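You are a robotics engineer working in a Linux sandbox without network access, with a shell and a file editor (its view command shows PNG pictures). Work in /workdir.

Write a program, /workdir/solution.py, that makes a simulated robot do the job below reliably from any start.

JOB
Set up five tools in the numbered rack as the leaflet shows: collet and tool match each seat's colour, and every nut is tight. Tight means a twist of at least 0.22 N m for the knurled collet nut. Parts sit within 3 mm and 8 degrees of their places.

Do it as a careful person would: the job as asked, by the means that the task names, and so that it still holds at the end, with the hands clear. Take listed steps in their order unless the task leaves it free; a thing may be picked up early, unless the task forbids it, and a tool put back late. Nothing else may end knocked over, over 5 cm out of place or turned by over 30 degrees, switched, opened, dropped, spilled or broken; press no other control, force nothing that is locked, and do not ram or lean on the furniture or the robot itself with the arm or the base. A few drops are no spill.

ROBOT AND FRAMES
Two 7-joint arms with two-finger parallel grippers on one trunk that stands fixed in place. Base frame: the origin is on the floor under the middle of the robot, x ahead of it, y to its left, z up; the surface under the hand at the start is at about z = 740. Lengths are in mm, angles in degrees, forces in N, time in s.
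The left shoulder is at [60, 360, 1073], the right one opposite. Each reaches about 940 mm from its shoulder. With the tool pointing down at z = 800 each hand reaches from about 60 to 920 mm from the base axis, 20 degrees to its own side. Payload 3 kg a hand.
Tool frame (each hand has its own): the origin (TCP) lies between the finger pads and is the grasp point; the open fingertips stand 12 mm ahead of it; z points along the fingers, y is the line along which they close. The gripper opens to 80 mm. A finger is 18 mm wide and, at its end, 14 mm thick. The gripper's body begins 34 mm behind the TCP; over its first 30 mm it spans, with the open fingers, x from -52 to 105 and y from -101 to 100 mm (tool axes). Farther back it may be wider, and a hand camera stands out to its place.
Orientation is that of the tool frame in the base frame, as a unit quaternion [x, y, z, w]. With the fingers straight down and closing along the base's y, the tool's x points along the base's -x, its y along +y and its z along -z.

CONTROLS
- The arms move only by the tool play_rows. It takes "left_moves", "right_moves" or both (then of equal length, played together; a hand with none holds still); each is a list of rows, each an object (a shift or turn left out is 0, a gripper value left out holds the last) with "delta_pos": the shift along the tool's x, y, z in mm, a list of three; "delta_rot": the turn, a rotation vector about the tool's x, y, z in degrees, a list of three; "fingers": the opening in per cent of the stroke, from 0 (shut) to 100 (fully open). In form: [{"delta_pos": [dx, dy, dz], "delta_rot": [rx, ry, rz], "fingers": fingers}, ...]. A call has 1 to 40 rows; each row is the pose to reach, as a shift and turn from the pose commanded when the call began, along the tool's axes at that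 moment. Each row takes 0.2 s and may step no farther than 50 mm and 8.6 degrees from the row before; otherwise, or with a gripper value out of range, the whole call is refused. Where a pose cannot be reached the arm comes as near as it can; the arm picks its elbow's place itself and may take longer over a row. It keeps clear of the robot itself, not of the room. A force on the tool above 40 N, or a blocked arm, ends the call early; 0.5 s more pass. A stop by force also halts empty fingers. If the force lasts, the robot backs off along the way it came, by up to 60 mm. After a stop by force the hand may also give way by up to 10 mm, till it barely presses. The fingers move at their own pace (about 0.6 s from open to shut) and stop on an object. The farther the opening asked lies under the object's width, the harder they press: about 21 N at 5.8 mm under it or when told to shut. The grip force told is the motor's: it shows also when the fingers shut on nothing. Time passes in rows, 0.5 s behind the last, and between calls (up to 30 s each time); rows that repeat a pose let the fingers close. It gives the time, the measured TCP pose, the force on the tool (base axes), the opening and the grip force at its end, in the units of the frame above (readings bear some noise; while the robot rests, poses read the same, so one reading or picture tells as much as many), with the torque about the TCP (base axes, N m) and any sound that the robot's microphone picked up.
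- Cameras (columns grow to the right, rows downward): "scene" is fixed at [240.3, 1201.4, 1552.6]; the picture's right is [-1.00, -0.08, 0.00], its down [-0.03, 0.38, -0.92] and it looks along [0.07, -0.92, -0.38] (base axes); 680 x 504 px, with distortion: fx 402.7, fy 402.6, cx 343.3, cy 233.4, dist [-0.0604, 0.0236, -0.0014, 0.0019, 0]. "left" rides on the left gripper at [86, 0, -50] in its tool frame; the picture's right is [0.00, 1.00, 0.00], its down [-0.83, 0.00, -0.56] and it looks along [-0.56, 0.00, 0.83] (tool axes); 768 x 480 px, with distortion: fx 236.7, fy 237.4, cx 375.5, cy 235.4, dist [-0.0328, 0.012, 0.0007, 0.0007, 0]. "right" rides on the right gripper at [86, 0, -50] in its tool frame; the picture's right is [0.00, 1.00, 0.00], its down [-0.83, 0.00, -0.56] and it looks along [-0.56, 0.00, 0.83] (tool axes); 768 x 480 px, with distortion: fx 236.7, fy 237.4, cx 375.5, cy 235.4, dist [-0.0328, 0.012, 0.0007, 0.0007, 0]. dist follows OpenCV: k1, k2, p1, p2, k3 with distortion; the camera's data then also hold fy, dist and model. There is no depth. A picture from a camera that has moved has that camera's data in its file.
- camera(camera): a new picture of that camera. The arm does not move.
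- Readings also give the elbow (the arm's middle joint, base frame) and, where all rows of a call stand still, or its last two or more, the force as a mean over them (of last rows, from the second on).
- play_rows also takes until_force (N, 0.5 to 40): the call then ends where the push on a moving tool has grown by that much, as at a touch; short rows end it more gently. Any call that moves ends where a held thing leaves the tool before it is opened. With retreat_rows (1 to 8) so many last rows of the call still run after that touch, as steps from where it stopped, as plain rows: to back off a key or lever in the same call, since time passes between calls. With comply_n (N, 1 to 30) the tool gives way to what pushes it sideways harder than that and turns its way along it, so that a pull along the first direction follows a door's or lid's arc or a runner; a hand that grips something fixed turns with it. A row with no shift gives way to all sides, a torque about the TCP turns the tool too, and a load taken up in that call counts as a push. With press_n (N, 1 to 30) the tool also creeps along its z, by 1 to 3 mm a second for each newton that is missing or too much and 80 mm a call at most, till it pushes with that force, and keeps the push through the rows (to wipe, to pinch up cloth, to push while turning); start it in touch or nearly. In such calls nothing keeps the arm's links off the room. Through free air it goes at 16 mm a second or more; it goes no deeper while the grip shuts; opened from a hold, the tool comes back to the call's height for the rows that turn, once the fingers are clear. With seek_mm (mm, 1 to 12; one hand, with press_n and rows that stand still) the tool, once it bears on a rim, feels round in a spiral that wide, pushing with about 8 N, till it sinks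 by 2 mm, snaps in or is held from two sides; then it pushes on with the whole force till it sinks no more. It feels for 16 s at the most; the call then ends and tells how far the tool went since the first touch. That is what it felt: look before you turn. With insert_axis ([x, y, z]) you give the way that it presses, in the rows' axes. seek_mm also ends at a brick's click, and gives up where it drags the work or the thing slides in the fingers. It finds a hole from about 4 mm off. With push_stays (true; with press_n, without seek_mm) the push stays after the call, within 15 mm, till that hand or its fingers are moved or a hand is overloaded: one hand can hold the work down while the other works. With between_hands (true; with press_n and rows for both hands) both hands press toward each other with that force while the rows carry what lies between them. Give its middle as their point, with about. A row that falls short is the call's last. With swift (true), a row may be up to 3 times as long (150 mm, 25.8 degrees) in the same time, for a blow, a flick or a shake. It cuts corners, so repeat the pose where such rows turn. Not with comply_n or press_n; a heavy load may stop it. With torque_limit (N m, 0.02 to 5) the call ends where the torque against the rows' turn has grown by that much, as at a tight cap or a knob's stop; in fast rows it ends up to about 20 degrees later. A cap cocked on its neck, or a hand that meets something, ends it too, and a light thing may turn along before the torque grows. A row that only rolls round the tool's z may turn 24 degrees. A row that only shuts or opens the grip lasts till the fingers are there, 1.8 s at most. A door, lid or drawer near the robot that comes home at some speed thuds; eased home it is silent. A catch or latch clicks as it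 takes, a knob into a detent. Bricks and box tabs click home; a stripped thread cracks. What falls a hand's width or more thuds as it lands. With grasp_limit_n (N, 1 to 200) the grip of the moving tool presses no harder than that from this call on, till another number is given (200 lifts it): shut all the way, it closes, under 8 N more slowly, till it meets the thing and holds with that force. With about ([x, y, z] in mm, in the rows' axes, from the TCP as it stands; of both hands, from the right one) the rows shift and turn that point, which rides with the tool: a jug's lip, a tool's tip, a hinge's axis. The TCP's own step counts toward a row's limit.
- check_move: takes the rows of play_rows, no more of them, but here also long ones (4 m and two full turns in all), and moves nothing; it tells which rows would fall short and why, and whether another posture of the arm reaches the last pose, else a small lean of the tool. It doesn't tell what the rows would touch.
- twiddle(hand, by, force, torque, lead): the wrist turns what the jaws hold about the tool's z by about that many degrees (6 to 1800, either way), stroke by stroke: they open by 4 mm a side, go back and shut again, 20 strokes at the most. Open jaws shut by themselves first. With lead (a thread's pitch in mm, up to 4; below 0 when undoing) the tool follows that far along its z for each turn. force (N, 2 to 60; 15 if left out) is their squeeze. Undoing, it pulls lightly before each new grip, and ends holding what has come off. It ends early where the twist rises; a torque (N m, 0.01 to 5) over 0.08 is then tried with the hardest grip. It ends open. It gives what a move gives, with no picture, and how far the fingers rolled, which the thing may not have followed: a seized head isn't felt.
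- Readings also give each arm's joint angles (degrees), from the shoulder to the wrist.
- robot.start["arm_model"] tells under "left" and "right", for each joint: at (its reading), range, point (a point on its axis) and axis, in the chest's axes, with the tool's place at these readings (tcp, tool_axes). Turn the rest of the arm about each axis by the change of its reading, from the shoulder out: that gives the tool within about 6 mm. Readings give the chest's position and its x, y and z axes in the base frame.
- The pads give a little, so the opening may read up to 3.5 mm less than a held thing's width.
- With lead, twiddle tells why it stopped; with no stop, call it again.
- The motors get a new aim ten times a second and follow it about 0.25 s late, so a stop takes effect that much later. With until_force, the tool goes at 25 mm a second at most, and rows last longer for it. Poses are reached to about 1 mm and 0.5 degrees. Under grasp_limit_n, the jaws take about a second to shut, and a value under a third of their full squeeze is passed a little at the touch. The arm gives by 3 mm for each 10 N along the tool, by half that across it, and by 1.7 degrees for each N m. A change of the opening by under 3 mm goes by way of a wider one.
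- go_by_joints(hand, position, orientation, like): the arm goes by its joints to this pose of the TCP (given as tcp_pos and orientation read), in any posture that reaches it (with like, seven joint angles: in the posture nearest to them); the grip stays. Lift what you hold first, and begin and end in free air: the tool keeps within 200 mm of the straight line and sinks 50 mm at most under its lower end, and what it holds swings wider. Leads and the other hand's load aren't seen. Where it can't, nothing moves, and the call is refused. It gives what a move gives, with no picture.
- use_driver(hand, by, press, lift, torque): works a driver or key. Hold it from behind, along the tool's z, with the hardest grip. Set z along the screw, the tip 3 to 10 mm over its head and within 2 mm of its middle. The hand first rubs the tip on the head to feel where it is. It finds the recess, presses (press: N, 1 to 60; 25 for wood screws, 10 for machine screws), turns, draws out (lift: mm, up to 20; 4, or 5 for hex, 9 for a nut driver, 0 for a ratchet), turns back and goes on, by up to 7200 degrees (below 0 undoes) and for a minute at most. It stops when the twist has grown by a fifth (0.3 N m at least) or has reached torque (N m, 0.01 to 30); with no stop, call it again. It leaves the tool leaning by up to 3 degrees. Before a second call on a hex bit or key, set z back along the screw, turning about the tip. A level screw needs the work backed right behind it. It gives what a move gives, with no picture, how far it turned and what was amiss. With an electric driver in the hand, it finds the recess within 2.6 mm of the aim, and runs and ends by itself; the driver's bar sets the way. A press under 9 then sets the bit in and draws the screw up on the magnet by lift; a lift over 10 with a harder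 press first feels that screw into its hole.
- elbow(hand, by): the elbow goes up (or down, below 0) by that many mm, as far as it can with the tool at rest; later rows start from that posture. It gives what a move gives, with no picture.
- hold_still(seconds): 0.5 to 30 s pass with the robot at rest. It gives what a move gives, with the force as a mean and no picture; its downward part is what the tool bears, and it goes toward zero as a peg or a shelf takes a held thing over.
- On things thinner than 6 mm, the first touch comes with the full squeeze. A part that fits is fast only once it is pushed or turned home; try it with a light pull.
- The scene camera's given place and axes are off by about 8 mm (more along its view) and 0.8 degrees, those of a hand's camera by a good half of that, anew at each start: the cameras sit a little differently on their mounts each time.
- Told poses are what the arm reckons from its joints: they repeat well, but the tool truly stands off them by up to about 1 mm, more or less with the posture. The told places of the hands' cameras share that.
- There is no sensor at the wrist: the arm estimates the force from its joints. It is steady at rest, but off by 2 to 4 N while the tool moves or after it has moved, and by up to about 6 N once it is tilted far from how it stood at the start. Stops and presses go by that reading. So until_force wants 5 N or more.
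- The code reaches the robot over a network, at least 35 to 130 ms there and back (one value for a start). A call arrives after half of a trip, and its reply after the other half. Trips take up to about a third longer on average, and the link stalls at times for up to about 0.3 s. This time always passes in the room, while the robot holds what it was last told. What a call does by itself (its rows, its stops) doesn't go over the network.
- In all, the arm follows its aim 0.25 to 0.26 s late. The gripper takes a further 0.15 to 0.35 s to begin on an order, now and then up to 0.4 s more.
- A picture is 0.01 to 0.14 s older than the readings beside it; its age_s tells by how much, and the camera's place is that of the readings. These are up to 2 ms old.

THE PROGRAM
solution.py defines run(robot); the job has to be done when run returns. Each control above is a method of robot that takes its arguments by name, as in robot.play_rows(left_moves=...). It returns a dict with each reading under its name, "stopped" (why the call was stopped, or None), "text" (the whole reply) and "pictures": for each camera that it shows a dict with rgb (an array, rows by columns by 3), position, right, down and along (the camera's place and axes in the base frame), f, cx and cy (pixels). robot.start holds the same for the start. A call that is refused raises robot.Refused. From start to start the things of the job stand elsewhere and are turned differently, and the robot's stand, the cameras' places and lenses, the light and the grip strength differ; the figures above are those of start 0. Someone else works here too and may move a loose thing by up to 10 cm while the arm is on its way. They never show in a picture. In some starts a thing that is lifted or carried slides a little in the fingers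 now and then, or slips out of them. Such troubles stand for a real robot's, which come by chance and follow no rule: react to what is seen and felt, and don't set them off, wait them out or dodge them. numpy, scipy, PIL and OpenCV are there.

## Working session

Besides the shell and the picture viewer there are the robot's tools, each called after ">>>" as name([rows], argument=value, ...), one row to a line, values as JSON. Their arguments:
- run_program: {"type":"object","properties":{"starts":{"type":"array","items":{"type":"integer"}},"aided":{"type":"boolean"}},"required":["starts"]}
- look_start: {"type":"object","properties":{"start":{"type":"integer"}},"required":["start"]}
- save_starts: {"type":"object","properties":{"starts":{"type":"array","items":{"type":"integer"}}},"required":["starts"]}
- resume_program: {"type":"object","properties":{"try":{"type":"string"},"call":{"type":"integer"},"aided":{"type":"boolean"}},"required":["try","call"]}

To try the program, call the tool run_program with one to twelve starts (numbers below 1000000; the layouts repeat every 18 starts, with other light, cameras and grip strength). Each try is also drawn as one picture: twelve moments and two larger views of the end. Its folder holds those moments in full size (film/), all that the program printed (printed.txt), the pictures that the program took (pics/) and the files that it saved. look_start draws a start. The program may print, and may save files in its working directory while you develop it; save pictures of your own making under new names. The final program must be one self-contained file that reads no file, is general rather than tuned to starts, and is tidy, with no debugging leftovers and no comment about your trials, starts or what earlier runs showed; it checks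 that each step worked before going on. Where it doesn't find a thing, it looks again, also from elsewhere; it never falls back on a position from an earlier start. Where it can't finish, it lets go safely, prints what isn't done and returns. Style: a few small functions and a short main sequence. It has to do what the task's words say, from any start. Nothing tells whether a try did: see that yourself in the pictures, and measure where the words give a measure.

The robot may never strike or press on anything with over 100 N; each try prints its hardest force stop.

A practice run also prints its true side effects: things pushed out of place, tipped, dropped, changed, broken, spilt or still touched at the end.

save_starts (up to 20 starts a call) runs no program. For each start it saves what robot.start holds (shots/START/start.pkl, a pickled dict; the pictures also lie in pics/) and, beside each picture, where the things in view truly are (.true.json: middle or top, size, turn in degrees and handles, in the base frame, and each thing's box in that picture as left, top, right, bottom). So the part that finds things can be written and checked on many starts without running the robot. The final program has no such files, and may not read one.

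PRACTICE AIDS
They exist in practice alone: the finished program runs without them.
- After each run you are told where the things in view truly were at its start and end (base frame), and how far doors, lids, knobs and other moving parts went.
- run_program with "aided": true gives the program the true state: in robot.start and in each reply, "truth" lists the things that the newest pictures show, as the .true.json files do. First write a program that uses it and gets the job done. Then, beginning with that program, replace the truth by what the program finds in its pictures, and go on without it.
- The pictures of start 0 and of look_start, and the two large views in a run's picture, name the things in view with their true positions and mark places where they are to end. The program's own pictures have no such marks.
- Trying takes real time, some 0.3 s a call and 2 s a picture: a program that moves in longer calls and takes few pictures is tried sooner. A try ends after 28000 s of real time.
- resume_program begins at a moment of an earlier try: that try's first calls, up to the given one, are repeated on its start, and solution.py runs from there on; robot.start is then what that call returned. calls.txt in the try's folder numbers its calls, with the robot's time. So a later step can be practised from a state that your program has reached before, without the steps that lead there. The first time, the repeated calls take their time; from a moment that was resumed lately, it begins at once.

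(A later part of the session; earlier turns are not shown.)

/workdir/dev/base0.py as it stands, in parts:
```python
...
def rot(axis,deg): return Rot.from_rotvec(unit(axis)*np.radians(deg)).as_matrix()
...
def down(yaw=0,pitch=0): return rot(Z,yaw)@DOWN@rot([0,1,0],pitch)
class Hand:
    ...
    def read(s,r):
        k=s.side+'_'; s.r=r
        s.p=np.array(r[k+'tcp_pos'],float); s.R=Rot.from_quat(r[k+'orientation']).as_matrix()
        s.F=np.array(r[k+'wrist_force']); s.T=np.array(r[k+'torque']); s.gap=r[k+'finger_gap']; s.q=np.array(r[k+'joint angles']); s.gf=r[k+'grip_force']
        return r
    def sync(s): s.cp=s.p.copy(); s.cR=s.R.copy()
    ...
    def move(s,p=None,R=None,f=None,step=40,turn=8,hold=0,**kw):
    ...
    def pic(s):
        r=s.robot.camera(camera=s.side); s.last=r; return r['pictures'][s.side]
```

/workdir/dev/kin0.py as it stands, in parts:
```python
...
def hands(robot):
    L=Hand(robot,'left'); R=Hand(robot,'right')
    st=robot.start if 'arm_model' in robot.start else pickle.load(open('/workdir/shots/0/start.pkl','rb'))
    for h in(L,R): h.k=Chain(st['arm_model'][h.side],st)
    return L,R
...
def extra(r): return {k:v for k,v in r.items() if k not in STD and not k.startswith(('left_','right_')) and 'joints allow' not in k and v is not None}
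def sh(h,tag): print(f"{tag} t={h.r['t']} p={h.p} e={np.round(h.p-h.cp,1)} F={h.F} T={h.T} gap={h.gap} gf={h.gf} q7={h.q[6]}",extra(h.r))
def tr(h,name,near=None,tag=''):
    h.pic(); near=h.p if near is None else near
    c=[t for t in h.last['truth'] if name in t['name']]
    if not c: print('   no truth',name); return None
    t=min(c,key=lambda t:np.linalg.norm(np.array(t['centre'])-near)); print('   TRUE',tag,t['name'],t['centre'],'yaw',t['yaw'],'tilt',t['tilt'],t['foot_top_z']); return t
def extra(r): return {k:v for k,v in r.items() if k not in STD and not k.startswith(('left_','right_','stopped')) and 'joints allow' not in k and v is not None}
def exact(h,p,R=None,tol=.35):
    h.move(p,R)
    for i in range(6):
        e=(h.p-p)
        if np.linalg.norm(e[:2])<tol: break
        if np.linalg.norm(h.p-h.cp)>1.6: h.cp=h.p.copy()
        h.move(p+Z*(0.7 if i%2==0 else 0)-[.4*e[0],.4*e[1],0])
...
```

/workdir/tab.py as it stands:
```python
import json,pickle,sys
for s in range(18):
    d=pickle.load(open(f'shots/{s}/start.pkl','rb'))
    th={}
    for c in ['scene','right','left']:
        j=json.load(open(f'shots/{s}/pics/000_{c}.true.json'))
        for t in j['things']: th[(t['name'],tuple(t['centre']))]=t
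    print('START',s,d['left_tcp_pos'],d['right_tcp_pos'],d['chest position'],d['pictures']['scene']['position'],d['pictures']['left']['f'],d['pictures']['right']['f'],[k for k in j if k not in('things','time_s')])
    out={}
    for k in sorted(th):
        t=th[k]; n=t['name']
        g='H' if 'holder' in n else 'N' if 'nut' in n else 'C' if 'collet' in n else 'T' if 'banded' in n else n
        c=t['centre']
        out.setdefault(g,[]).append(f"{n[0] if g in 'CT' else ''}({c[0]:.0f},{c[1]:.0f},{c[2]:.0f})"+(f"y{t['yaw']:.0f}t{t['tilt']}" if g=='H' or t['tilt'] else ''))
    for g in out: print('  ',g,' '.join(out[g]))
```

View /workdir/start0/pics/000_scene.png

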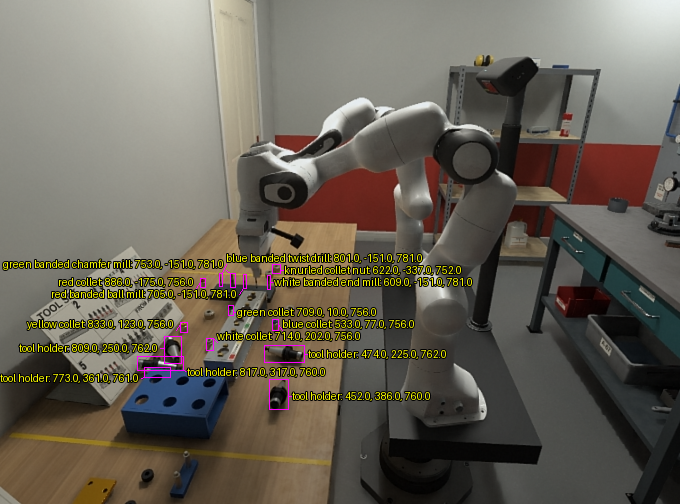

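View /workdir/start0/pics/000_left.png

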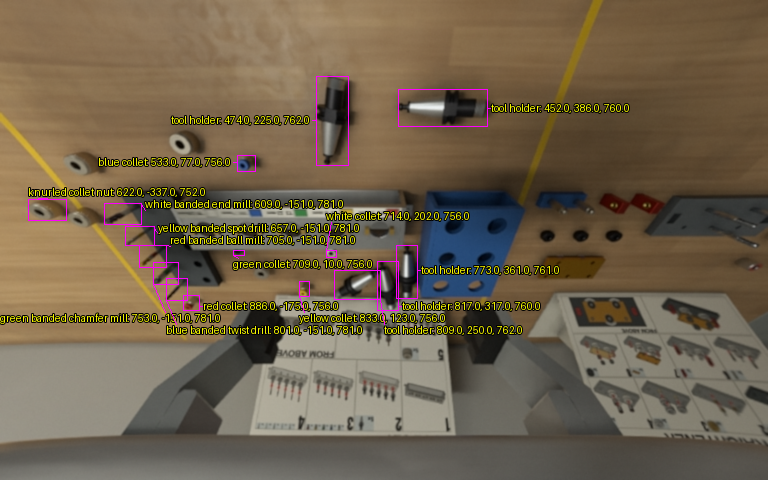

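```bash
cd /workdir; python3 tab.py | cut -c1-200; cat runs/013_start0/printed.txt | cut -c1-250; cat runs/013_start0/calls.txt | tail -70 | cut -c1-120
```

```text
START 0 [498.7, 291.3, 1092.7] [614.3, -183.5, 1032.0] [0.0, 0.1, 1072.9] [ 240.3 1201.4 1552.6] 236.7 236.7 []
   T b(801,-151,781) g(753,-151,781) r(705,-151,781) w(609,-151,781) y(657,-151,781)
   C b(533,77,756) g(709,10,756) r(886,-175,756) w(714,202,756) y(833,123,756)
   N (622,-337,752)
   H (452,386,760)y91t76 (474,225,762)y168t90 (773,361,761)y79t75 (809,250,762)y-53t90 (817,317,760)y13t76
START 1 [543.4, 183.2, 1052.1] [494.1, -182.0, 1072.8] [-0.0, -0.1, 1072.9] [  30.  1143.1 1575.7] 236.7 236.7 []
   T b(751,-351,781) g(703,-351,781) r(655,-351,781) w(559,-351,781) y(607,-351,781)
   C b(676,-111,756) g(910,-414,756) r(862,-408,756) w(766,-492,756) y(443,-63,756)
   N (667,-434,752)
   H (455,232,762)y83t90 (696,393,762)y36t90 (730,152,762)y-176t90 (743,6,762)y69t90 (900,268,760)y113t76
START 2 [622.4, 107.5, 1045.8] [435.7, -279.2, 1101.9] [-0.1, 0.0, 1072.9] [ -80.1   -4.4 1502.6] 236.7 236.7 []
   T b(751,-351,781) g(703,-351,781) r(655,-351,781) w(559,-351,781) y(607,-351,781)
   C b(744,-124,756) g(703,-172,756) r(412,-98,756) w(695,-501,756) y(442,-313,756)
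   N (889,-407,752)
   H (440,22,762)y84t90 (537,171,762)y179t90 (624,383,762)y43t90 (678,148,760)y-19t76 (865,345,762)y105t90
START 3 [665.3, 213.1, 1113.5] [543.4, -317.4, 1091.8] [0.1, -0.0, 1073.1] [-235.4 1487.7 1836.6] 236.7 236.7 []
   T b(751,-351,781) g(703,-351,781) r(655,-351,781) w(559,-351,781) y(607,-351,781)
   C b(680,-131,756) g(586,-424,756) r(469,-256,756) w(472,-38,756) y(664,-57,756)
   N (490,-431,752)
   H (404,49,762)y-18t90 (465,164,762)y84t90 (718,85,760)y161t76 (795,381,762)y154t90 (818,245,762)y51t90
START 4 [570.4, 294.2, 1068.7] [611.9, -200.6, 1049.6] [-0.1, -0.0, 1073.0] [-258.  1607.1 1759.3] 236.7 236.7 []
   T b(751,-251,781) g(703,-251,781) r(655,-251,781) w(559,-251,781) y(607,-251,781)
   C b(758,-332,756) g(645,-365,756) r(364,-312,756) w(479,17,756) y(665,-73,756)
   N (864,-206,752)
   H (395,276,762)y-159t90 (640,464,762)y-174t90 (688,89,762)y15t90 (718,202,762)y155t90 (782,487,760)y37t76
START 5 [491.9, 151.9, 1025.4] [516.0, -401.1, 1082.2] [0.0, 0.1, 1073.0] [ -71.8 1452.2 1671.8] 236.7 236.7 []
   T b(801,-351,781) g(753,-351,781) r(705,-351,781) w(609,-351,781) y(657,-351,781)
   C b(774,-180,756) g(719,-13,756) r(812,-227,756) w(727,-165,756) y(513,-450,756)
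   N (635,-429,752)
   H (433,207,760)y-93t76 (658,383,762)y28t90 (769,116,762)y-129t90 (789,-88,762)y-158t90 (858,266,762)y-69t90
START 6 [479.4, 271.3, 1116.4] [534.5, -214.6, 1017.1] [0.1, 0.2, 1072.9] [-138.1 1149.7 1737.6] 236.7 236.7 []
   T b(801,-201,781) g(753,-201,781) r(705,-201,781) w(609,-201,781) y(657,-201,781)
   C b(542,-286,756) r(663,-321,756) w(577,-404,756) y(555,-83,756)
   N (376,-201,752) (918,-306,752)
   H (545,307,762)y12t90 (743,299,762)y172t90 (773,189,760)y104t76 (790,106,762)y-143t90 (886,338,761)y-120t75
START 7 [550.1, 232.4, 1044.4] [598.7, -216.9, 1073.8] [0.0, 0.0, 1073.0] [-690.3 1514.9 1994.8] 236.7 236.7 []
   T b(751,-201,781) g(703,-201,781) r(655,-201,781) w(559,-201,781) y(607,-201,781)
   C b(712,-394,756) g(653,124,756) r(667,56,756) w(746,-298,756) y(894,-313,756)
   N (731,-50,752)
   H (381,361,762)y-107t90 (448,170,762)y-126t90 (480,477,762)y-175t90 (731,191,762)y-100t90 (810,465,760)y115t76
START 8 [453.9, 298.2, 1044.9] [565.8, -161.3, 1067.9] [-0.1, -0.1, 1073.0] [ -81.4 1686.1 1604. ] 236.7 236.7 []
   T b(751,-151,781) g(703,-151,781) r(655,-151,781) w(559,-151,781) y(607,-151,781)
   C b(382,-19,756) g(697,229,756) r(459,182,756) w(485,19,756) y(635,-205,756)
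   N (730,-26,752)
   H (455,376,762)y-1t90 (462,252,760)y3t76 (556,557,762)y10t90 (682,339,761)y100t75 (855,461,762)y-107t90
START 9 [590.5, 206.6, 1027.8] [615.7, -326.9, 1033.3] [0.0, -0.2, 1073.0] [  36.3 1657.9 1607.4] 236.7 236.7 []
   T b(751,-251,781) g(703,-251,781) r(655,-251,781) w(559,-251,781) y(607,-251,781)
   C b(357,-232,756) g(784,-253,756) r(706,-139,756) w(725,-25,756) y(483,-34,756)
   N (725,-455,752)
   H (361,261,762)y-77t90 (463,428,762)y156t90 (670,100,762)y-62t90 (699,214,762)y9t90 (793,496,762)y63t90
START 10 [604.1, 344.3, 1097.1] [584.1, -190.3, 1092.7] [0.0, -0.0, 1072.8] [1.2000e+00 1.5434e+03 1.8147e+03] 236.7 236.7 []
   T b(751,-251,781) g(703,-251,781) r(655,-251,781) w(559,-251,781) y(607,-251,781)
   C b(397,7,756) g(790,-83,756) r(731,140,756) w(840,-274,756) y(693,-65,756)
   N (500,-311,752)
   H (384,198,762)y15t90 (415,338,762)y150t90 (617,260,802)y-60t14 (669,119,760)y-100t76 (829,438,762)y-43t90
START 11 [622.4, 106.5, 1097.1] [462.9, -293.1, 1092.8] [0.1, 0.1, 1073.1] [ 131.8 1022.4 1637.2] 236.7 236.7 []
   T b(751,-301,781) g(703,-301,781) r(655,-301,781) w(559,-301,781) y(607,-301,781)
   C b(490,33,756) g(821,-278,756) r(756,-150,756) w(538,-213,756) y(722,-449,756)
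   N (447,-77,752)
   H (393,294,762)y108t90 (405,74,762)y81t90 (412,151,760)y164t76 (624,217,802)y-20t14 (666,-11,762)y168t90
START 12 [483.0, 44.8, 1034.4] [586.5, -361.3, 1038.6] [-0.1, -0.0, 1073.0] [ -81.    -4.9 1501.3] 236.7 236.7 []
   T b(751,-351,781) g(703,-351,781) r(655,-351,781) w(559,-351,781) y(607,-351,781)
   C b(672,-70,756) g(748,-227,756) r(462,-128,756) w(667,-420,756) y(878,-374,756)
   N (316,-215,752)
   H (371,-26,762)y-124t90 (431,69,762)y-122t90 (530,364,762)y-169t90 (688,84,760)y-139t76 (800,111,761)y3t75
START 13 [503.9, 267.0, 1095.7] [638.7, -188.8, 1089.0] [0.0, 0.1, 1072.8] [-816.4 1793.5 2296.9] 236.7 236.7 []
   T b(751,-201,781) g(703,-201,781) r(655,-201,781) w(559,-201,781) y(607,-201,781)
   C b(494,-16,756) g(501,90,756) r(722,80,756) w(524,-224,756) y(725,-60,756)
   N (835,-211,752)
   H (373,350,762)y-9t90 (483,279,762)y93t90 (684,302,760)y0t76 (711,211,762)y-168t90 (868,418,762)y44t90
START 14 [473.7, 234.7, 1110.2] [548.3, -160.6, 1061.4] [-0.0, -0.0, 1073.0] [ 148.1 1167.7 1631. ] 236.7 236.7 []
   T b(751,-251,781) g(703,-251,781) r(655,-251,781) w(559,-251,781) y(607,-251,781)
   C b(457,-420,756) g(884,-327,756) r(807,-219,756) w(442,-370,756) y(691,87,756)
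   N (422,-304,752)
   H (412,258,762)y80t90 (446,150,762)y5t90 (449,450,762)y113t90 (730,176,760)y-4t76 (822,362,762)y77t90
START 15 [487.7, 162.6, 1063.7] [505.0, -217.2, 1081.4] [-0.2, -0.0, 1072.9] [  27.8 1412.7 2102.6] 236.7 236.7 []
   T b(801,-301,781) g(753,-301,781) r(705,-301,781) w(609,-301,781) y(657,-301,781)
   C b(729,-20,756) g(540,-23,756) r(755,-423,756) w(488,52,756) y(836,-193,756)
   N (474,-178,752)
   H (513,338,762)y1t90 (540,142,762)y-177t90 (558,215,762)y-66t90 (804,104,762)y-72t90 (859,349,760)y-78t76
START 16 [612.0, 316.3, 1059.2] [546.4, -208.9, 1028.8] [-0.1, -0.1, 1073.0] [-268.5 1300.  1744.9] 236.7 236.7 []
   T b(751,-151,781) g(703,-151,781) r(655,-151,781) w(559,-151,781) y(607,-151,781)
   C g(605,-207,756) r(661,95,756) w(793,-125,756) y(666,28,756)
   N (426,-40,752) (508,-353,752)
   H (462,334,762)y94t90 (482,119,762)y-171t90 (680,341,761)y-141t75 (735,228,762)y-31t90 (841,497,762)y19t90
START 17 [625.9, 170.1, 1064.2] [413.3, -313.0, 1052.2] [-0.0, -0.0, 1072.9] [-574.5 1568.2 1570.9] 236.7 236.7 []
   T b(801,-301,781) g(753,-301,781) r(705,-301,781) w(609,-301,781) y(657,-301,781)
   C b(781,-442,756) g(522,-453,756) r(631,-507,756) w(544,-230,756) y(475,-306,756)
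   N (854,-401,752)
   H (403,304,762)y52t90 (525,44,762)y-82t90 (683,430,761)y99t75 (754,-7,761)y86t75 (879,370,762)y-112t90
roll -70 got -65.0 t 264.1 T [ 0.25  0.09 -0.06] F [-0.4 -1.8  1.8] p [629.8   3.9 892.9] gap 47.6 None {}
roll 280 got 256.8 t 276.4 T [-0.01  0.09  0.01] F [ 0.1 -0.1 -1. ] p [629.8   3.1 888.8] gap 33.0 None {}
roll -280 got -257.8 t 280.9 T [-0.01  0.11  0.06] F [ 0.  -1.   0.9] p [629.7   2.7 890.5] gap 46.2 None {}
roll 280 got 257.6 t 288.4 T [0.02 0.09 0.1 ] F [-0.2 -0.4  0.5] p [629.7   3.2 887.9] gap 33.3 None {}
roll -280 got -257.5 t 292.4 T [0.12 0.27 0.01] F [ 1.4 -1.1  1.6] p [629.3   3.2 888.4] gap 46.2 None {}
roll 280 got 256.6 t 305.6 T [0.02 0.13 0.05] F [ 0.7 -0.8 -0.8] p [629.6   3.5 888.2] gap 32.3 None {}
roll -280 got -257.5 t 310.5 T [ 0.13 -0.07 -0.18] F [-1.6 -0.7  0.4] p [630.1   3.3 888.9] gap 46.2 None {}
roll 280 got 257.7 t 318.4 T [ 0.07 -0.12 -0.06] F [-1.6  0.1  0.4] p [629.9   3.3 888.4] gap 33.0 None {}
roll -280 got -257.7 t 322.6 T [ 0.32 -0.01 -0.01] F [-0.5 -2.9 -1. ] p [629.1   3.  888.6] gap 46.2 None {}
roll 280 got 137.0 t 334.4 T [ 0.05  0.16 -0.04] F [ 0.6 -0.2  0.2] p [629.8   3.1 888. ] gap 32.6 stopped in row 14 (left hand): the torque grew by the amount asked; the commanded pose is now the measured one {}
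85.38648462295532
[ 0.06  0.1  -0.09] [-0.06, -0.74, 0.13]
[ 0.06  0.13 -0.08] [0.12, -1.02, 0.16]
[ 0.05  0.11 -0.08] [0.12, -1.1, 0.34]
open [ 0.1  -0.03 -0.1 ]
roll -40 got -37.3 t 339.6 T [ 0.16  0.12 -0.11] F [ 0.9 -1.9  1.4] p [630.    3.5 888. ] gap 45.6 None {}
shut [ 0.06 -0.04 -0.12]
[ 0.1  -0.11 -0.13]
[ 0.11 -0.06 -0.04]
[ 0.08 -0.02 -0.05]
roll 2 got 2.0 t 346.5 T [0.15 0.07 0.  ] F [ 0.1 -2.7 -0.7] p [630.1   3.2 889.4] gap 32.3 None {}
roll 2 got 1.6 t 347.4 T [ 0.06  0.1  -0.07] F [-0.1 -1.4 -0.7] p [630.    3.2 889.3] gap 32.3 None {}
roll 2 got 1.8 t 348.4 T [ 0.03  0.14 -0.02] F [ 0.4 -0.5  0.4] p [630.1   3.2 889.3] gap 32.3 None {}
roll 2 got 1.7 t 349.3 T [0.13 0.1  0.06] F [ 0.  -1.   0.2] p [630.1   3.2 889.3] gap 32.3 None {}
roll 2 got 1.8 t 350.3 T [-0.04  0.08  0.2 ] F [-0.8  0.   1.5] p [630.1   3.2 889.3] gap 32.3 None {}
roll 2 got 1.7 t 351.2 T [0.13 0.04 0.21] F [-0.8 -1.9  0.7] p [630.1   3.2 889.3] gap 32.6 None {}
roll 2 got 1.9 t 352.1 T [0.   0.09 0.21] F [-0.8 -1.4 -0.4] p [630.    3.2 889.4] gap 32.6 None {}
roll 2 got 1.9 t 353.1 T [-0.02  0.2   0.16] F [ 0.3 -0.9  1.5] p [630.    3.2 889.4] gap 32.6 None {}
roll 2 got 1.8 t 354.0 T [-0.03  0.28  0.1 ] F [1.7 0.5 0.2] p [630.    3.2 889.4] gap 33.0 None {}
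roll 2 got 1.8 t 355.0 T [-0.01  0.08  0.14] F [-0.2 -0.5 -0.2] p [630.    3.1 889.4] gap 33.0 None {}
roll 2 got 1.8 t 355.9 T [-0.01  0.18  0.1 ] F [ 0.7 -0.7  0.3] p [630.    3.1 889.4] gap 33.0 None {}
roll 2 got 2.2 t 356.9 T [0.09 0.07 0.06] F [ 0.4 -1.8  1.2] p [630.    3.1 889.4] gap 33.0 None {}
roll 2 got 1.6 t 357.8 T [-0.03  0.07  0.01] F [ 0.5 -0.7 -0.4] p [630.    3.1 889.4] gap 33.0 None {}
roll 2 got 2.1 t 358.8 T [-0.03 -0.04  0.14] F [ 0.1  0.1 -0.9] p [630.1   3.2 889.4] gap 33.0 None {}
[-0.02 -0.03  0.11]
[0.01 0.02 0.09]
[0.   0.02 0.09]
open [ 0.06  0.03 -0.02]
263 269.4 s camera
264 271.1 s play_rows
265 276.4 s play_rows
266 277.8 s play_rows
267 280.9 s play_rows
268 281.6 s play_rows
269 281.6 s camera
270 283.0 s play_rows
271 288.4 s play_rows
272 289.5 s play_rows
273 292.4 s play_rows
274 293.2 s play_rows
275 293.9 s play_rows
276 294.7 s play_rows
277 295.4 s play_rows
278 296.2 s play_rows
279 296.9 s play_rows
280 297.7 s play_rows
281 297.7 s camera
282 299.4 s play_rows
283 305.6 s play_rows
284 307.5 s play_rows
285 310.5 s play_rows
286 311.2 s play_rows
287 311.3 s camera
288 313.1 s play_rows
289 318.4 s play_rows
290 319.6 s play_rows
291 322.6 s play_rows
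292 323.3 s play_rows
293 324.1 s play_rows
294 324.8 s play_rows
295 325.5 s play_rows
296 326.3 s play_rows
297 327.0 s play_rows
298 327.8 s play_rows
299 327.8 s camera
300 329.5 s play_rows
301 334.4 s play_rows
302 335.4 s hold_still
303 336.5 s hold_still
304 337.5 s hold_still
305 338.6 s play_rows
306 339.6 s play_rows
307 340.3 s play_rows
308 341.1 s play_rows
309 341.2 s camera
310 342.4 s play_rows
311 343.4 s hold_still
312 344.5 s hold_still
313 345.5 s hold_still
314 346.5 s play_rows
315 347.4 s play_rows
316 348.4 s play_rows
317 349.3 s play_rows
318 350.3 s play_rows
319 351.2 s play_rows
320 352.1 s play_rows
321 353.1 s play_rows
322 354.0 s play_rows
323 355.0 s play_rows
324 355.9 s play_rows
325 356.9 s play_rows
326 357.8 s play_rows
327 358.8 s play_rows
328 359.8 s hold_still
329 360.8 s hold_still
330 361.9 s hold_still
331 363.4 s play_rows
332 363.4 s camera
```

```bash
cd /workdir; cat > dev/e10.py <<'EOF'
def run(robot):
    L,R=hands(robot)
    S=np.array([630.2,3.3,812.])
    def roll(deg,step,**kw):
        n=int(np.ceil(abs(deg)/step)); q=L.q[6]
        r=L.read(robot.play_rows(left_moves=[{'delta_rot':[0,0,deg*i/n]} for i in range(1,n+1)],**kw)); L.cR=L.R if r['stopped'] else L.cR@rot(Z,deg)
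        if r['stopped']: L.sync()
        print('roll',deg,'got',round(q-L.q[6],1),'t',r['t'],'T',L.T,'F',L.F,'p',L.p,'gap',L.gap,L.gf,r['stopped'],extra(r)); return r
    tr(L,'nut'); print([t for t in L.last['truth'] if 'nut' in t['name']])
    L.move(f=46); roll(-120,24); exact(L,S+Z*75.5); sh(L,'down'); L.move(f=0); sh(L,'shut'); tr(L,'nut')
    for k in range(24):
        roll(3,1.5)
        if k%3==2: tr(L,'nut')
    L.move(f=46); sh(L,'open'); tr(L,'nut'); roll(-70,24); exact(L,S+Z*75.5)
    r=L.read(robot.twiddle(hand='left',by=90,force=60,torque=0.35,lead=1.5)); print(r['text']); L.sync(); tr(L,'nut')
    r=L.read(robot.twiddle(hand='left',by=90,force=60,torque=0.6,lead=0.1)); print(r['text']); L.sync(); tr(L,'nut')
EOF
cat dev/base0.py dev/kin0.py dev/e10.py > solution.py
```

```text
(no output)
```

>>> resume_program(try="013_start0", call=301, aided=true)

```text
start 0: the program ran to its end; ended at 388 s after 52 calls; force stops 0; side effects: none; picture: runs/014_start0/film.png
truly, at the start (base frame, mm): tool holder middle [452.0, 386.0, 760.0], turned 91.0 degrees; red collet middle [886.0, -175.0, 756.0], turned -80.0 degrees; red banded ball mill middle [705.0, -151.0, 781.0], turned -90.0 degrees; tool holder middle [474.0, 225.0, 762.0], turned 168.0 degrees; yellow collet middle [833.0, 123.0, 756.0], turned 91.0 degrees; yellow banded spot drill middle [657.0, -151.0, 781.0], turned -90.0 degrees; tool holder middle [773.0, 361.0, 761.0], turned 79.0 degrees; green collet middle [709.0, 10.0, 756.0], turned -137.0 degrees; green banded chamfer mill middle [753.0, -151.0, 781.0], turned -90.0 degrees; tool holder middle [817.0, 317.0, 760.0], turned 13.0 degrees; blue collet middle [533.0, 77.0, 756.0], turned -172.0 degrees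; blue banded twist drill middle [801.0, -151.0, 781.0], turned -90.0 degrees; tool holder middle [809.0, 250.0, 762.0], turned -53.0 degrees; white collet middle [714.0, 202.0, 756.0], turned -123.0 degrees; white banded end mill middle [609.0, -151.0, 781.0], turned -90.0 degrees; knurled collet nut middle [622.0, -337.0, 752.0], turned 80.0 degrees
truly, at the end (base frame, mm): tool holder middle [630.0, 3.0, 807.0], turned -92.0 degrees; red collet middle [886.0, -175.0, 756.0], turned -80.0 degrees; red banded ball mill middle [705.0, -151.0, 781.0], turned -90.0 degrees; tool holder middle [474.0, 225.0, 762.0], turned 168.0 degrees; yellow collet middle [833.0, 123.0, 756.0], turned 91.0 degrees; yellow banded spot drill middle [657.0, -151.0, 781.0], turned -90.0 degrees; tool holder middle [773.0, 361.0, 761.0], turned 79.0 degrees; green collet middle [709.0, 10.0, 756.0], turned -137.0 degrees; green banded chamfer mill middle [753.0, -151.0, 781.0], turned -90.0 degrees; tool holder middle [817.0, 317.0, 760.0], turned 13.0 degrees; blue collet middle [533.0, 77.0, 756.0], turned -172.0 degrees; blue banded twist drill middle [801.0, -151.0, 781.0], turned -90.0 degrees; tool holder middle [809.0, 250.0, 762.0], turned -53.0 degrees; white collet middle [630.0, 3.0, 862.0], turned -122.0 degrees; white banded end mill middle [629.0, 3.0, 883.0], turned -91.0 degrees; knurled collet nut middle [622.0, -337.0, 752.0], turned 80.0 degrees
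lt 0 [740.0, 764.0]
roll 3 got 2.7 t 360.6 T [0.12 0.28 0.22] F [ 1.5 -2.2  0.8] p [629.9   3.3 887.2] gap 32.6 20.5 None {}
roll 3 got 3.0 t 361.6 T [0.11 0.01 0.21] F [-0.6 -1.5  1.5] p [629.9   3.3 887.2] gap 33.0 21.4 None {}
roll 3 got 2.7 t 362.5 T [0.09 0.18 0.15] F [ 1.2 -1.5  0.7] p [629.9   3.4 887.2] gap 33.0 21.5 None {}
   TRUE  knurled collet nut [622.0, -337.0, 752.0] yaw 80.0 tilt 0 [740.0, 764.0]
open t=364.2 p=[629.9   3.4 887.2] e=[-0.3  0.1 -0.3] F=[-0.3 -2.   0.1] T=[ 0.17  0.08 -0.06] gap=46.2 gf=0.1 q7=1.8 {}
   TRUE  knurled collet nut [622.0, -337.0, 752.0] yaw 80.0 tilt 0 [740.0, 764.0]
roll -70 got -64.1 t 365.4 T [-0.01  0.17 -0.08] F [ 1.3 -0.8  0.2] p [630.3   4.3 887.1] gap 46.2 0.1 None {}
t: 379.4
left_tcp_pos: [629.8, 3.6, 887.1]
left_orientation: [0.43, 0.903, 0.0, 0.001]
left_wrist_force: [0.3, -2.3, 1.0]
left_mean force: [-0.4, -1.72, 0.81]
left_torque: [0.28, 0.16, -0.2]
left_finger_gap: 50.3
left_grip_force: 0.1
left_joint angles: [23.6, 34.0, 9.5, 98.5, -7.2, 47.9, -14.5]
left_elbow: [277.9, 249.9, 1289.0]
right_tcp_pos: [449.8, -400.1, 1050.5]
right_orientation: [0.001, 1.0, 0.0, 0.001]
right_wrist_force: [1.9, -0.1, -1.2]
right_mean force: [1.64, -0.13, -1.0]
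right_torque: [0.04, 0.05, 0.08]
right_finger_gap: 79.9
right_grip_force: 0.0
right_joint angles: [-5.3, -26.1, -0.6, 148.5, -0.3, 57.6, -5.5]
right_elbow: [-5.0, -355.0, 1393.1]
chest position: [0.0, 0.1, 1072.9]
chest axes: [[1.0, 0.0, 0.0], [0.0, 1.0, 0.0], [0.0, 0.0, 1.0]]
fingers rolled: 90.0
strokes: 2
   TRUE  knurled collet nut [622.0, -337.0, 752.0] yaw 80.0 tilt 0 [740.0, 764.0]
t: 387.5
left_tcp_pos: [629.8, 3.2, 887.6]
left_orientation: [0.941, 0.337, 0.001, -0.001]
left_wrist_force: [-1.0, -1.7, 1.6]
left_mean force: [-1.27, -1.32, 1.38]
left_torque: [0.2, 0.1, -0.09]
left_finger_gap: 50.3
left_grip_force: 0.0
left_joint angles: [9.8, 36.8, 25.7, 97.7, -20.0, 50.2, -96.5]
left_elbow: [299.0, 282.0, 1282.1]
right_tcp_pos: [449.9, -400.1, 1050.5]
right_orientation: [0.001, 1.0, 0.0, 0.001]
right_wrist_force: [1.8, -0.5, -1.4]
right_mean force: [1.9, -0.48, -1.55]
right_torque: [-0.02, 0.11, 0.07]
right_finger_gap: 79.9
right_grip_force: 0.0
right_joint angles: [-5.3, -26.1, -0.6, 148.5, -0.3, 57.6, -5.5]
right_elbow: [-5.0, -355.0, 1393.1]
chest position: [0.0, 0.1, 1072.9]
chest axes: [[1.0, 0.0, 0.0], [0.0, 1.0, 0.0], [0.0, 0.0, 1.0]]
fingers rolled: 90.0
strokes: 2
   TRUE  knurled collet nut [622.0, -337.0, 752.0] yaw 80.0 tilt 0 [740.0, 764.0]
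```

```bash
cd /workdir; head -42 runs/014_start0/printed.txt | cut -c1-420; ls runs/014_start0/pics | tail -5; ls runs/014_start0/film
```

```text
   TRUE  knurled collet nut [622.0, -337.0, 752.0] yaw 80.0 tilt 0 [740.0, 764.0]
[{'name': 'knurled collet nut', 'centre': [622.0, -337.0, 752.0], 'size': [34.0, 34.0, 24.0], 'yaw': 80.0, 'tilt': 0, 'foot_top_z': [740.0, 764.0]}]
roll -120 got -111.1 t 336.9 T [-0.03 -0.03 -0.06] F [-0.6  0.5  0.1] p [630.4   3.8 888.1] gap 46.6 0.1 None {}
down t=337.7 p=[630.1   3.5 887.5] e=[-0.1  0.2  0. ] F=[-1.1  0.5  0.9] T=[-0.08 -0.03 -0.03] gap=46.6 gf=0.1 q7=67.7 {}
shut t=339.3 p=[630.2   3.4 887.5] e=[0.  0.1 0. ] F=[-1.8  0.5  0.1] T=[-0.06 -0.13 -0.05] gap=32.6 gf=21.3 q7=67.7 {}
   TRUE  knurled collet nut [622.0, -337.0, 752.0] yaw 80.0 tilt 0 [740.0, 764.0]
roll 3 got 2.5 t 340.3 T [ 0.   -0.03  0.03] F [-0.1  0.4  0.3] p [630.3   3.3 887.5] gap 32.6 20.1 None {}
roll 3 got 2.3 t 341.3 T [0.   0.05 0.31] F [-0.5  0.5 -0.2] p [630.    3.2 887.5] gap 33.0 20.6 None {}
roll 3 got 2.7 t 342.2 T [ 0.06 -0.01  0.13] F [-0.8 -0.3 -0.5] p [630.4   3.3 887.5] gap 33.0 20.8 None {}
   TRUE  knurled collet nut [622.0, -337.0, 752.0] yaw 80.0 tilt 0 [740.0, 764.0]
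roll 3 got 2.9 t 343.2 T [ 0.23 -0.16  0.05] F [-2.9 -1.   1.2] p [630.4   3.4 887.5] gap 33.0 21.2 None {}
roll 3 got 2.7 t 344.2 T [0.17 0.02 0.14] F [ 0.  -2.2 -0.4] p [630.1   3.2 887.4] gap 33.0 20.7 None {}
roll 3 got 2.8 t 345.1 T [0.1  0.08 0.07] F [-0.3 -1.2  0.1] p [630.1   3.  887.4] gap 33.0 20.9 None {}
   TRUE  knurled collet nut [622.0, -337.0, 752.0] yaw 80.0 tilt 0 [740.0, 764.0]
roll 3 got 2.9 t 346.1 T [0.24 0.03 0.05] F [ 0.8 -1.4  1.4] p [630.5   3.2 887.4] gap 32.6 21.3 None {}
roll 3 got 2.8 t 347.1 T [ 0.12  0.02 -0.12] F [-0.6  0.6  0.6] p [630.1   3.1 887.4] gap 32.6 20.6 None {}
roll 3 got 2.6 t 348.0 T [0.06 0.12 0.  ] F [0.2 0.3 0.7] p [629.9   3.1 887.4] gap 32.3 21.0 None {}
   TRUE  knurled collet nut [622.0, -337.0, 752.0] yaw 80.0 tilt 0 [740.0, 764.0]
roll 3 got 2.5 t 349.0 T [0.21 0.01 0.12] F [-0.4 -2.5  1.3] p [630.2   3.1 887.4] gap 32.3 20.4 None {}
roll 3 got 2.8 t 349.9 T [-0.09  0.08  0.25] F [ 0.6 -0.8  0. ] p [630.2   3.1 887.3] gap 32.6 20.7 None {}
roll 3 got 2.7 t 350.9 T [ 0.01 -0.02  0.18] F [-1.9 -0.3 -0.5] p [630.1   3.1 887.3] gap 32.6 20.8 None {}
   TRUE  knurled collet nut [622.0, -337.0, 752.0] yaw 80.0 tilt 0 [740.0, 764.0]
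roll 3 got 2.7 t 351.9 T [-0.17  0.19  0.16] F [ 1.  -0.6 -1.9] p [630.1   3.  887.3] gap 33.0 20.7 None {}
roll 3 got 3.0 t 352.8 T [-0.23  0.12  0.17] F [-0.3  0.4  1.5] p [630.2   3.  887.3] gap 33.0 21.1 None {}
roll 3 got 2.6 t 353.8 T [-0.01  0.14  0.13] F [0.4 0.1 0.1] p [630.1   3.  887.3] gap 33.0 20.7 None {}
   TRUE  knurled collet nut [622.0, -337.0, 752.0] yaw 80.0 tilt 0 [740.0, 764.0]
roll 3 got 3.1 t 354.8 T [-0.12 -0.08  0.09] F [-1.1 -0.5 -0.7] p [630.2   3.1 887.2] gap 33.0 21.3 None {}
roll 3 got 2.8 t 355.7 T [ 0.1   0.01 -0.06] F [ 0.  -0.9  0.8] p [630.1   3.  887.2] gap 32.6 21.0 None {}
roll 3 got 2.8 t 356.8 T [ 0.14  0.05 -0.02] F [ 1.2 -3.6  1.5] p [629.8   3.2 887.2] gap 32.6 21.2 None {}
   TRUE  knurled collet nut [622.0, -337.0, 752.0] yaw 80.0 tilt 0 [740.0, 764.0]
roll 3 got 2.6 t 357.8 T [ 0.04  0.07 -0.01] F [ 0.5 -1.4 -0.9] p [629.9   3.3 887.2] gap 32.3 20.3 None {}
roll 3 got 2.4 t 358.7 T [ 0.02 -0.12  0.26] F [-0.8 -0.8 -0.9] p [629.9   3.3 887.2] gap 32.3 20.2 None {}
roll 3 got 2.8 t 359.6 T [ 0.2  -0.1   0.21] F [-0.6 -2.1 -0.1] p [629.9   3.3 887.2] gap 32.6 20.7 None {}
   TRUE  knurled collet nut [622.0, -337.0, 752.0] yaw 80.0 tilt 0 [740.0, 764.0]
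roll 3 got 2.7 t 360.6 T [0.12 0.28 0.22] F [ 1.5 -2.2  0.8] p [629.9   3.3 887.2] gap 32.6 20.5 None {}
roll 3 got 3.0 t 361.6 T [0.11 0.01 0.21] F [-0.6 -1.5  1.5] p [629.9   3.3 887.2] gap 33.0 21.4 None {}
roll 3 got 2.7 t 362.5 T [0.09 0.18 0.15] F [ 1.2 -1.5  0.7] p [629.9   3.4 887.2] gap 33.0 21.5 None {}
   TRUE  knurled collet nut [622.0, -337.0, 752.0] yaw 80.0 tilt 0 [740.0, 764.0]
open t=364.2 p=[629.9   3.4 887.2] e=[-0.3  0.1 -0.3] F=[-0.3 -2.   0.1] T=[ 0.17  0.08 -0.06] gap=46.2 gf=0.1 q7=1.8 {}
   TRUE  knurled collet nut [622.0, -337.0, 752.0] yaw 80.0 tilt 0 [740.0, 764.0]
roll -70 got -64.1 t 365.4 T [-0.01  0.17 -0.08] F [ 1.3 -0.8  0.2] p [630.3   4.3 887.1] gap 46.2 0.1 None {}
t: 379.4
385_left.png
395_left.json
395_left.png
398_left.json
398_left.png
00_259s.png
01_276s.png
02_276s.png
03_292s.png
04_310s.png
05_327s.png
06_327s.png
07_345s.png
08_364s.png
09_387s.png
10_387s.png
11_388s.png
```

```bash
cd /workdir; cat > dev/e10.py <<'EOF'
def run(robot):
    L,R=hands(robot)
    S=np.array([630.2,3.3,812.])
    def roll(deg,step,**kw):
        n=int(np.ceil(abs(deg)/step)); q=L.q[6]
        r=L.read(robot.play_rows(left_moves=[{'delta_rot':[0,0,deg*i/n]} for i in range(1,n+1)],**kw)); L.cR=L.R if r['stopped'] else L.cR@rot(Z,deg)
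        if r['stopped']: L.sync()
        if deg>0: print('roll',deg,step,kw,'got',round(q-L.q[6],1),'T',L.T,'p',L.p,'gap',L.gap,bool(r['stopped']),extra(r))
        return (q-L.q[6])/.92
    L.move(f=46); roll(-120,24)
    for z in (75.5,78):
     for step in (3,12):
      for lim in (0.3,0.38,0.46,0.55):
        exact(L,S+Z*z); L.move(f=0)
        a=roll(96,step,torque_limit=lim); L.move(f=46); roll(-a,24)
EOF
cat dev/base0.py dev/kin0.py dev/e10.py > solution.py
```

```text
(no output)
```

>>> resume_program(try="013_start0", call=301, aided=true)

```text
start 0: the program ran to its end; ended at 534 s after 135 calls; force stops 0; side effects: none; picture: runs/015_start0/film.png
truly, at the start (base frame, mm): tool holder middle [452.0, 386.0, 760.0], turned 91.0 degrees; red collet middle [886.0, -175.0, 756.0], turned -80.0 degrees; red banded ball mill middle [705.0, -151.0, 781.0], turned -90.0 degrees; tool holder middle [474.0, 225.0, 762.0], turned 168.0 degrees; yellow collet middle [833.0, 123.0, 756.0], turned 91.0 degrees; yellow banded spot drill middle [657.0, -151.0, 781.0], turned -90.0 degrees; tool holder middle [773.0, 361.0, 761.0], turned 79.0 degrees; green collet middle [709.0, 10.0, 756.0], turned -137.0 degrees; green banded chamfer mill middle [753.0, -151.0, 781.0], turned -90.0 degrees; tool holder middle [817.0, 317.0, 760.0], turned 13.0 degrees; blue collet middle [533.0, 77.0, 756.0], turned -172.0 degrees; blue banded twist drill middle [801.0, -151.0, 781.0], turned -90.0 degrees; tool holder middle [809.0, 250.0, 762.0], turned -53.0 degrees; white collet middle [714.0, 202.0, 756.0], turned -123.0 degrees; white banded end mill middle [609.0, -151.0, 781.0], turned -90.0 degrees; knurled collet nut middle [622.0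, -337.0, 752.0], turned 80.0 degrees
truly, at the end (base frame, mm): tool holder middle [630.0, 2.0, 807.0], turned -92.0 degrees; red collet middle [886.0, -175.0, 756.0], turned -80.0 degrees; red banded ball mill middle [705.0, -151.0, 781.0], turned -90.0 degrees; tool holder middle [474.0, 225.0, 762.0], turned 168.0 degrees; yellow collet middle [833.0, 123.0, 756.0], turned 91.0 degrees; yellow banded spot drill middle [657.0, -151.0, 781.0], turned -90.0 degrees; tool holder middle [773.0, 361.0, 761.0], turned 79.0 degrees; green collet middle [709.0, 10.0, 756.0], turned -137.0 degrees; green banded chamfer mill middle [753.0, -151.0, 781.0], turned -90.0 degrees; tool holder middle [817.0, 317.0, 760.0], turned 13.0 degrees; blue collet middle [533.0, 77.0, 756.0], turned -172.0 degrees; blue banded twist drill middle [801.0, -151.0, 781.0], turned -90.0 degrees; tool holder middle [809.0, 250.0, 762.0], turned -53.0 degrees; white collet middle [630.0, 3.0, 862.0], turned -122.0 degrees; white banded end mill middle [630.0, 3.0, 883.0], turned -92.0 degrees; knurled collet nut middle [622.0, -337.0, 752.0], turned 80.0 degrees
roll 96 3 {'torque_limit': 0.3} got 3.1 T [0.27 0.08 0.04] p [630.    3.1 887.2] gap 33.0 True {}
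roll 96 3 {'torque_limit': 0.38} got 87.6 T [ 0.05 -0.05  0.21] p [630.2   2.9 887.3] gap 32.6 False {}
roll 96 3 {'torque_limit': 0.46} got 88.0 T [0.25 0.13 0.08] p [630.2   2.7 888.1] gap 32.6 False {}
roll 96 3 {'torque_limit': 0.55} got 87.3 T [ 0.02 -0.02  0.09] p [629.8   2.6 888.8] gap 32.6 False {}
roll 96 12 {'torque_limit': 0.3} got 28.0 T [ 0.01 -0.01 -0.06] p [630.1   3.1 887.9] gap 32.6 True {}
roll 96 12 {'torque_limit': 0.38} got 87.3 T [-0.05 -0.16  0.24] p [630.    3.2 887.8] gap 32.6 False {}
roll 96 12 {'torque_limit': 0.46} got 88.4 T [0.1  0.17 0.14] p [630.2   2.9 887.6] gap 33.0 False {}
roll 96 12 {'torque_limit': 0.55} got 87.6 T [0.07 0.09 0.13] p [630.2   2.6 888.5] gap 33.0 False {}
roll 96 3 {'torque_limit': 0.3} got 26.8 T [0.12 0.06 0.15] p [629.8   2.8 890.5] gap 31.6 True {}
roll 96 3 {'torque_limit': 0.38} got 88.0 T [ 0.01 -0.23  0.24] p [630.1   2.8 890.7] gap 32.0 False {}
roll 96 3 {'torque_limit': 0.46} got 88.6 T [-0.06 -0.04  0.29] p [629.9   3.3 890.3] gap 32.0 False {}
roll 96 3 {'torque_limit': 0.55} got 87.7 T [ 0.1  -0.13  0.2 ] p [629.8   3.3 890.5] gap 32.0 False {}
roll 96 12 {'torque_limit': 0.3} got 27.4 T [-0.02  0.03  0.03] p [630.    3.3 889.8] gap 32.3 True {}
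roll 96 12 {'torque_limit': 0.38} got 87.4 T [0.03 0.11 0.27] p [629.9   2.8 889.7] gap 33.0 False {}
roll 96 12 {'torque_limit': 0.46} got 88.9 T [ 0.16 -0.06  0.19] p [629.9   2.8 890.7] gap 32.0 False {}
roll 96 12 {'torque_limit': 0.55} got 87.4 T [0.03 0.04 0.24] p [630.2   2.5 890.5] gap 32.0 False {}
```

```bash
cd /workdir
cat > dev/e11.py <<'EOF'
VIEWS=[(340,400,0,10),(600,480,-80,15),(720,400,0,-5),(690,130,0,-5),(560,130,70,20),(480,270,-20,0),(340,130,0,10)]
def run(robot):
    L,R=hands(robot); t0=time.time()
    R.move([380,-450,1080],down(0))
    for h,s in((L,1),(R,-1)):
        for x,y,yaw,pitch in VIEWS:
            o=down(s*yaw,pitch); h.move(np.array([x,s*y,1040])-o@[86,0,-50],o,step=50,turn=8.5); sh(h,'v'); print(h.q); h.pic()
        h.move([380,s*450,1080],down(0))
    robot.camera(camera='scene')
    print(time.time()-t0)
EOF
cat dev/base0.py dev/kin0.py dev/e11.py > solution.py; sed -i 's/ sh(h,.v.); print(h.q); h.pic()/ h.pic(); (extra(h.r) and sh(h,"v"))/' solution.py; tail -8 solution.py
```

```text
    L,R=hands(robot); t0=time.time()
    R.move([380,-450,1080],down(0))
    for h,s in((L,1),(R,-1)):
        for x,y,yaw,pitch in VIEWS:
            o=down(s*yaw,pitch); h.move(np.array([x,s*y,1040])-o@[86,0,-50],o,step=50,turn=8.5); h.pic(); (extra(h.r) and sh(h,"v"))
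        h.move([380,s*450,1080],down(0))
    robot.camera(camera='scene')
    print(time.time()-t0)
```

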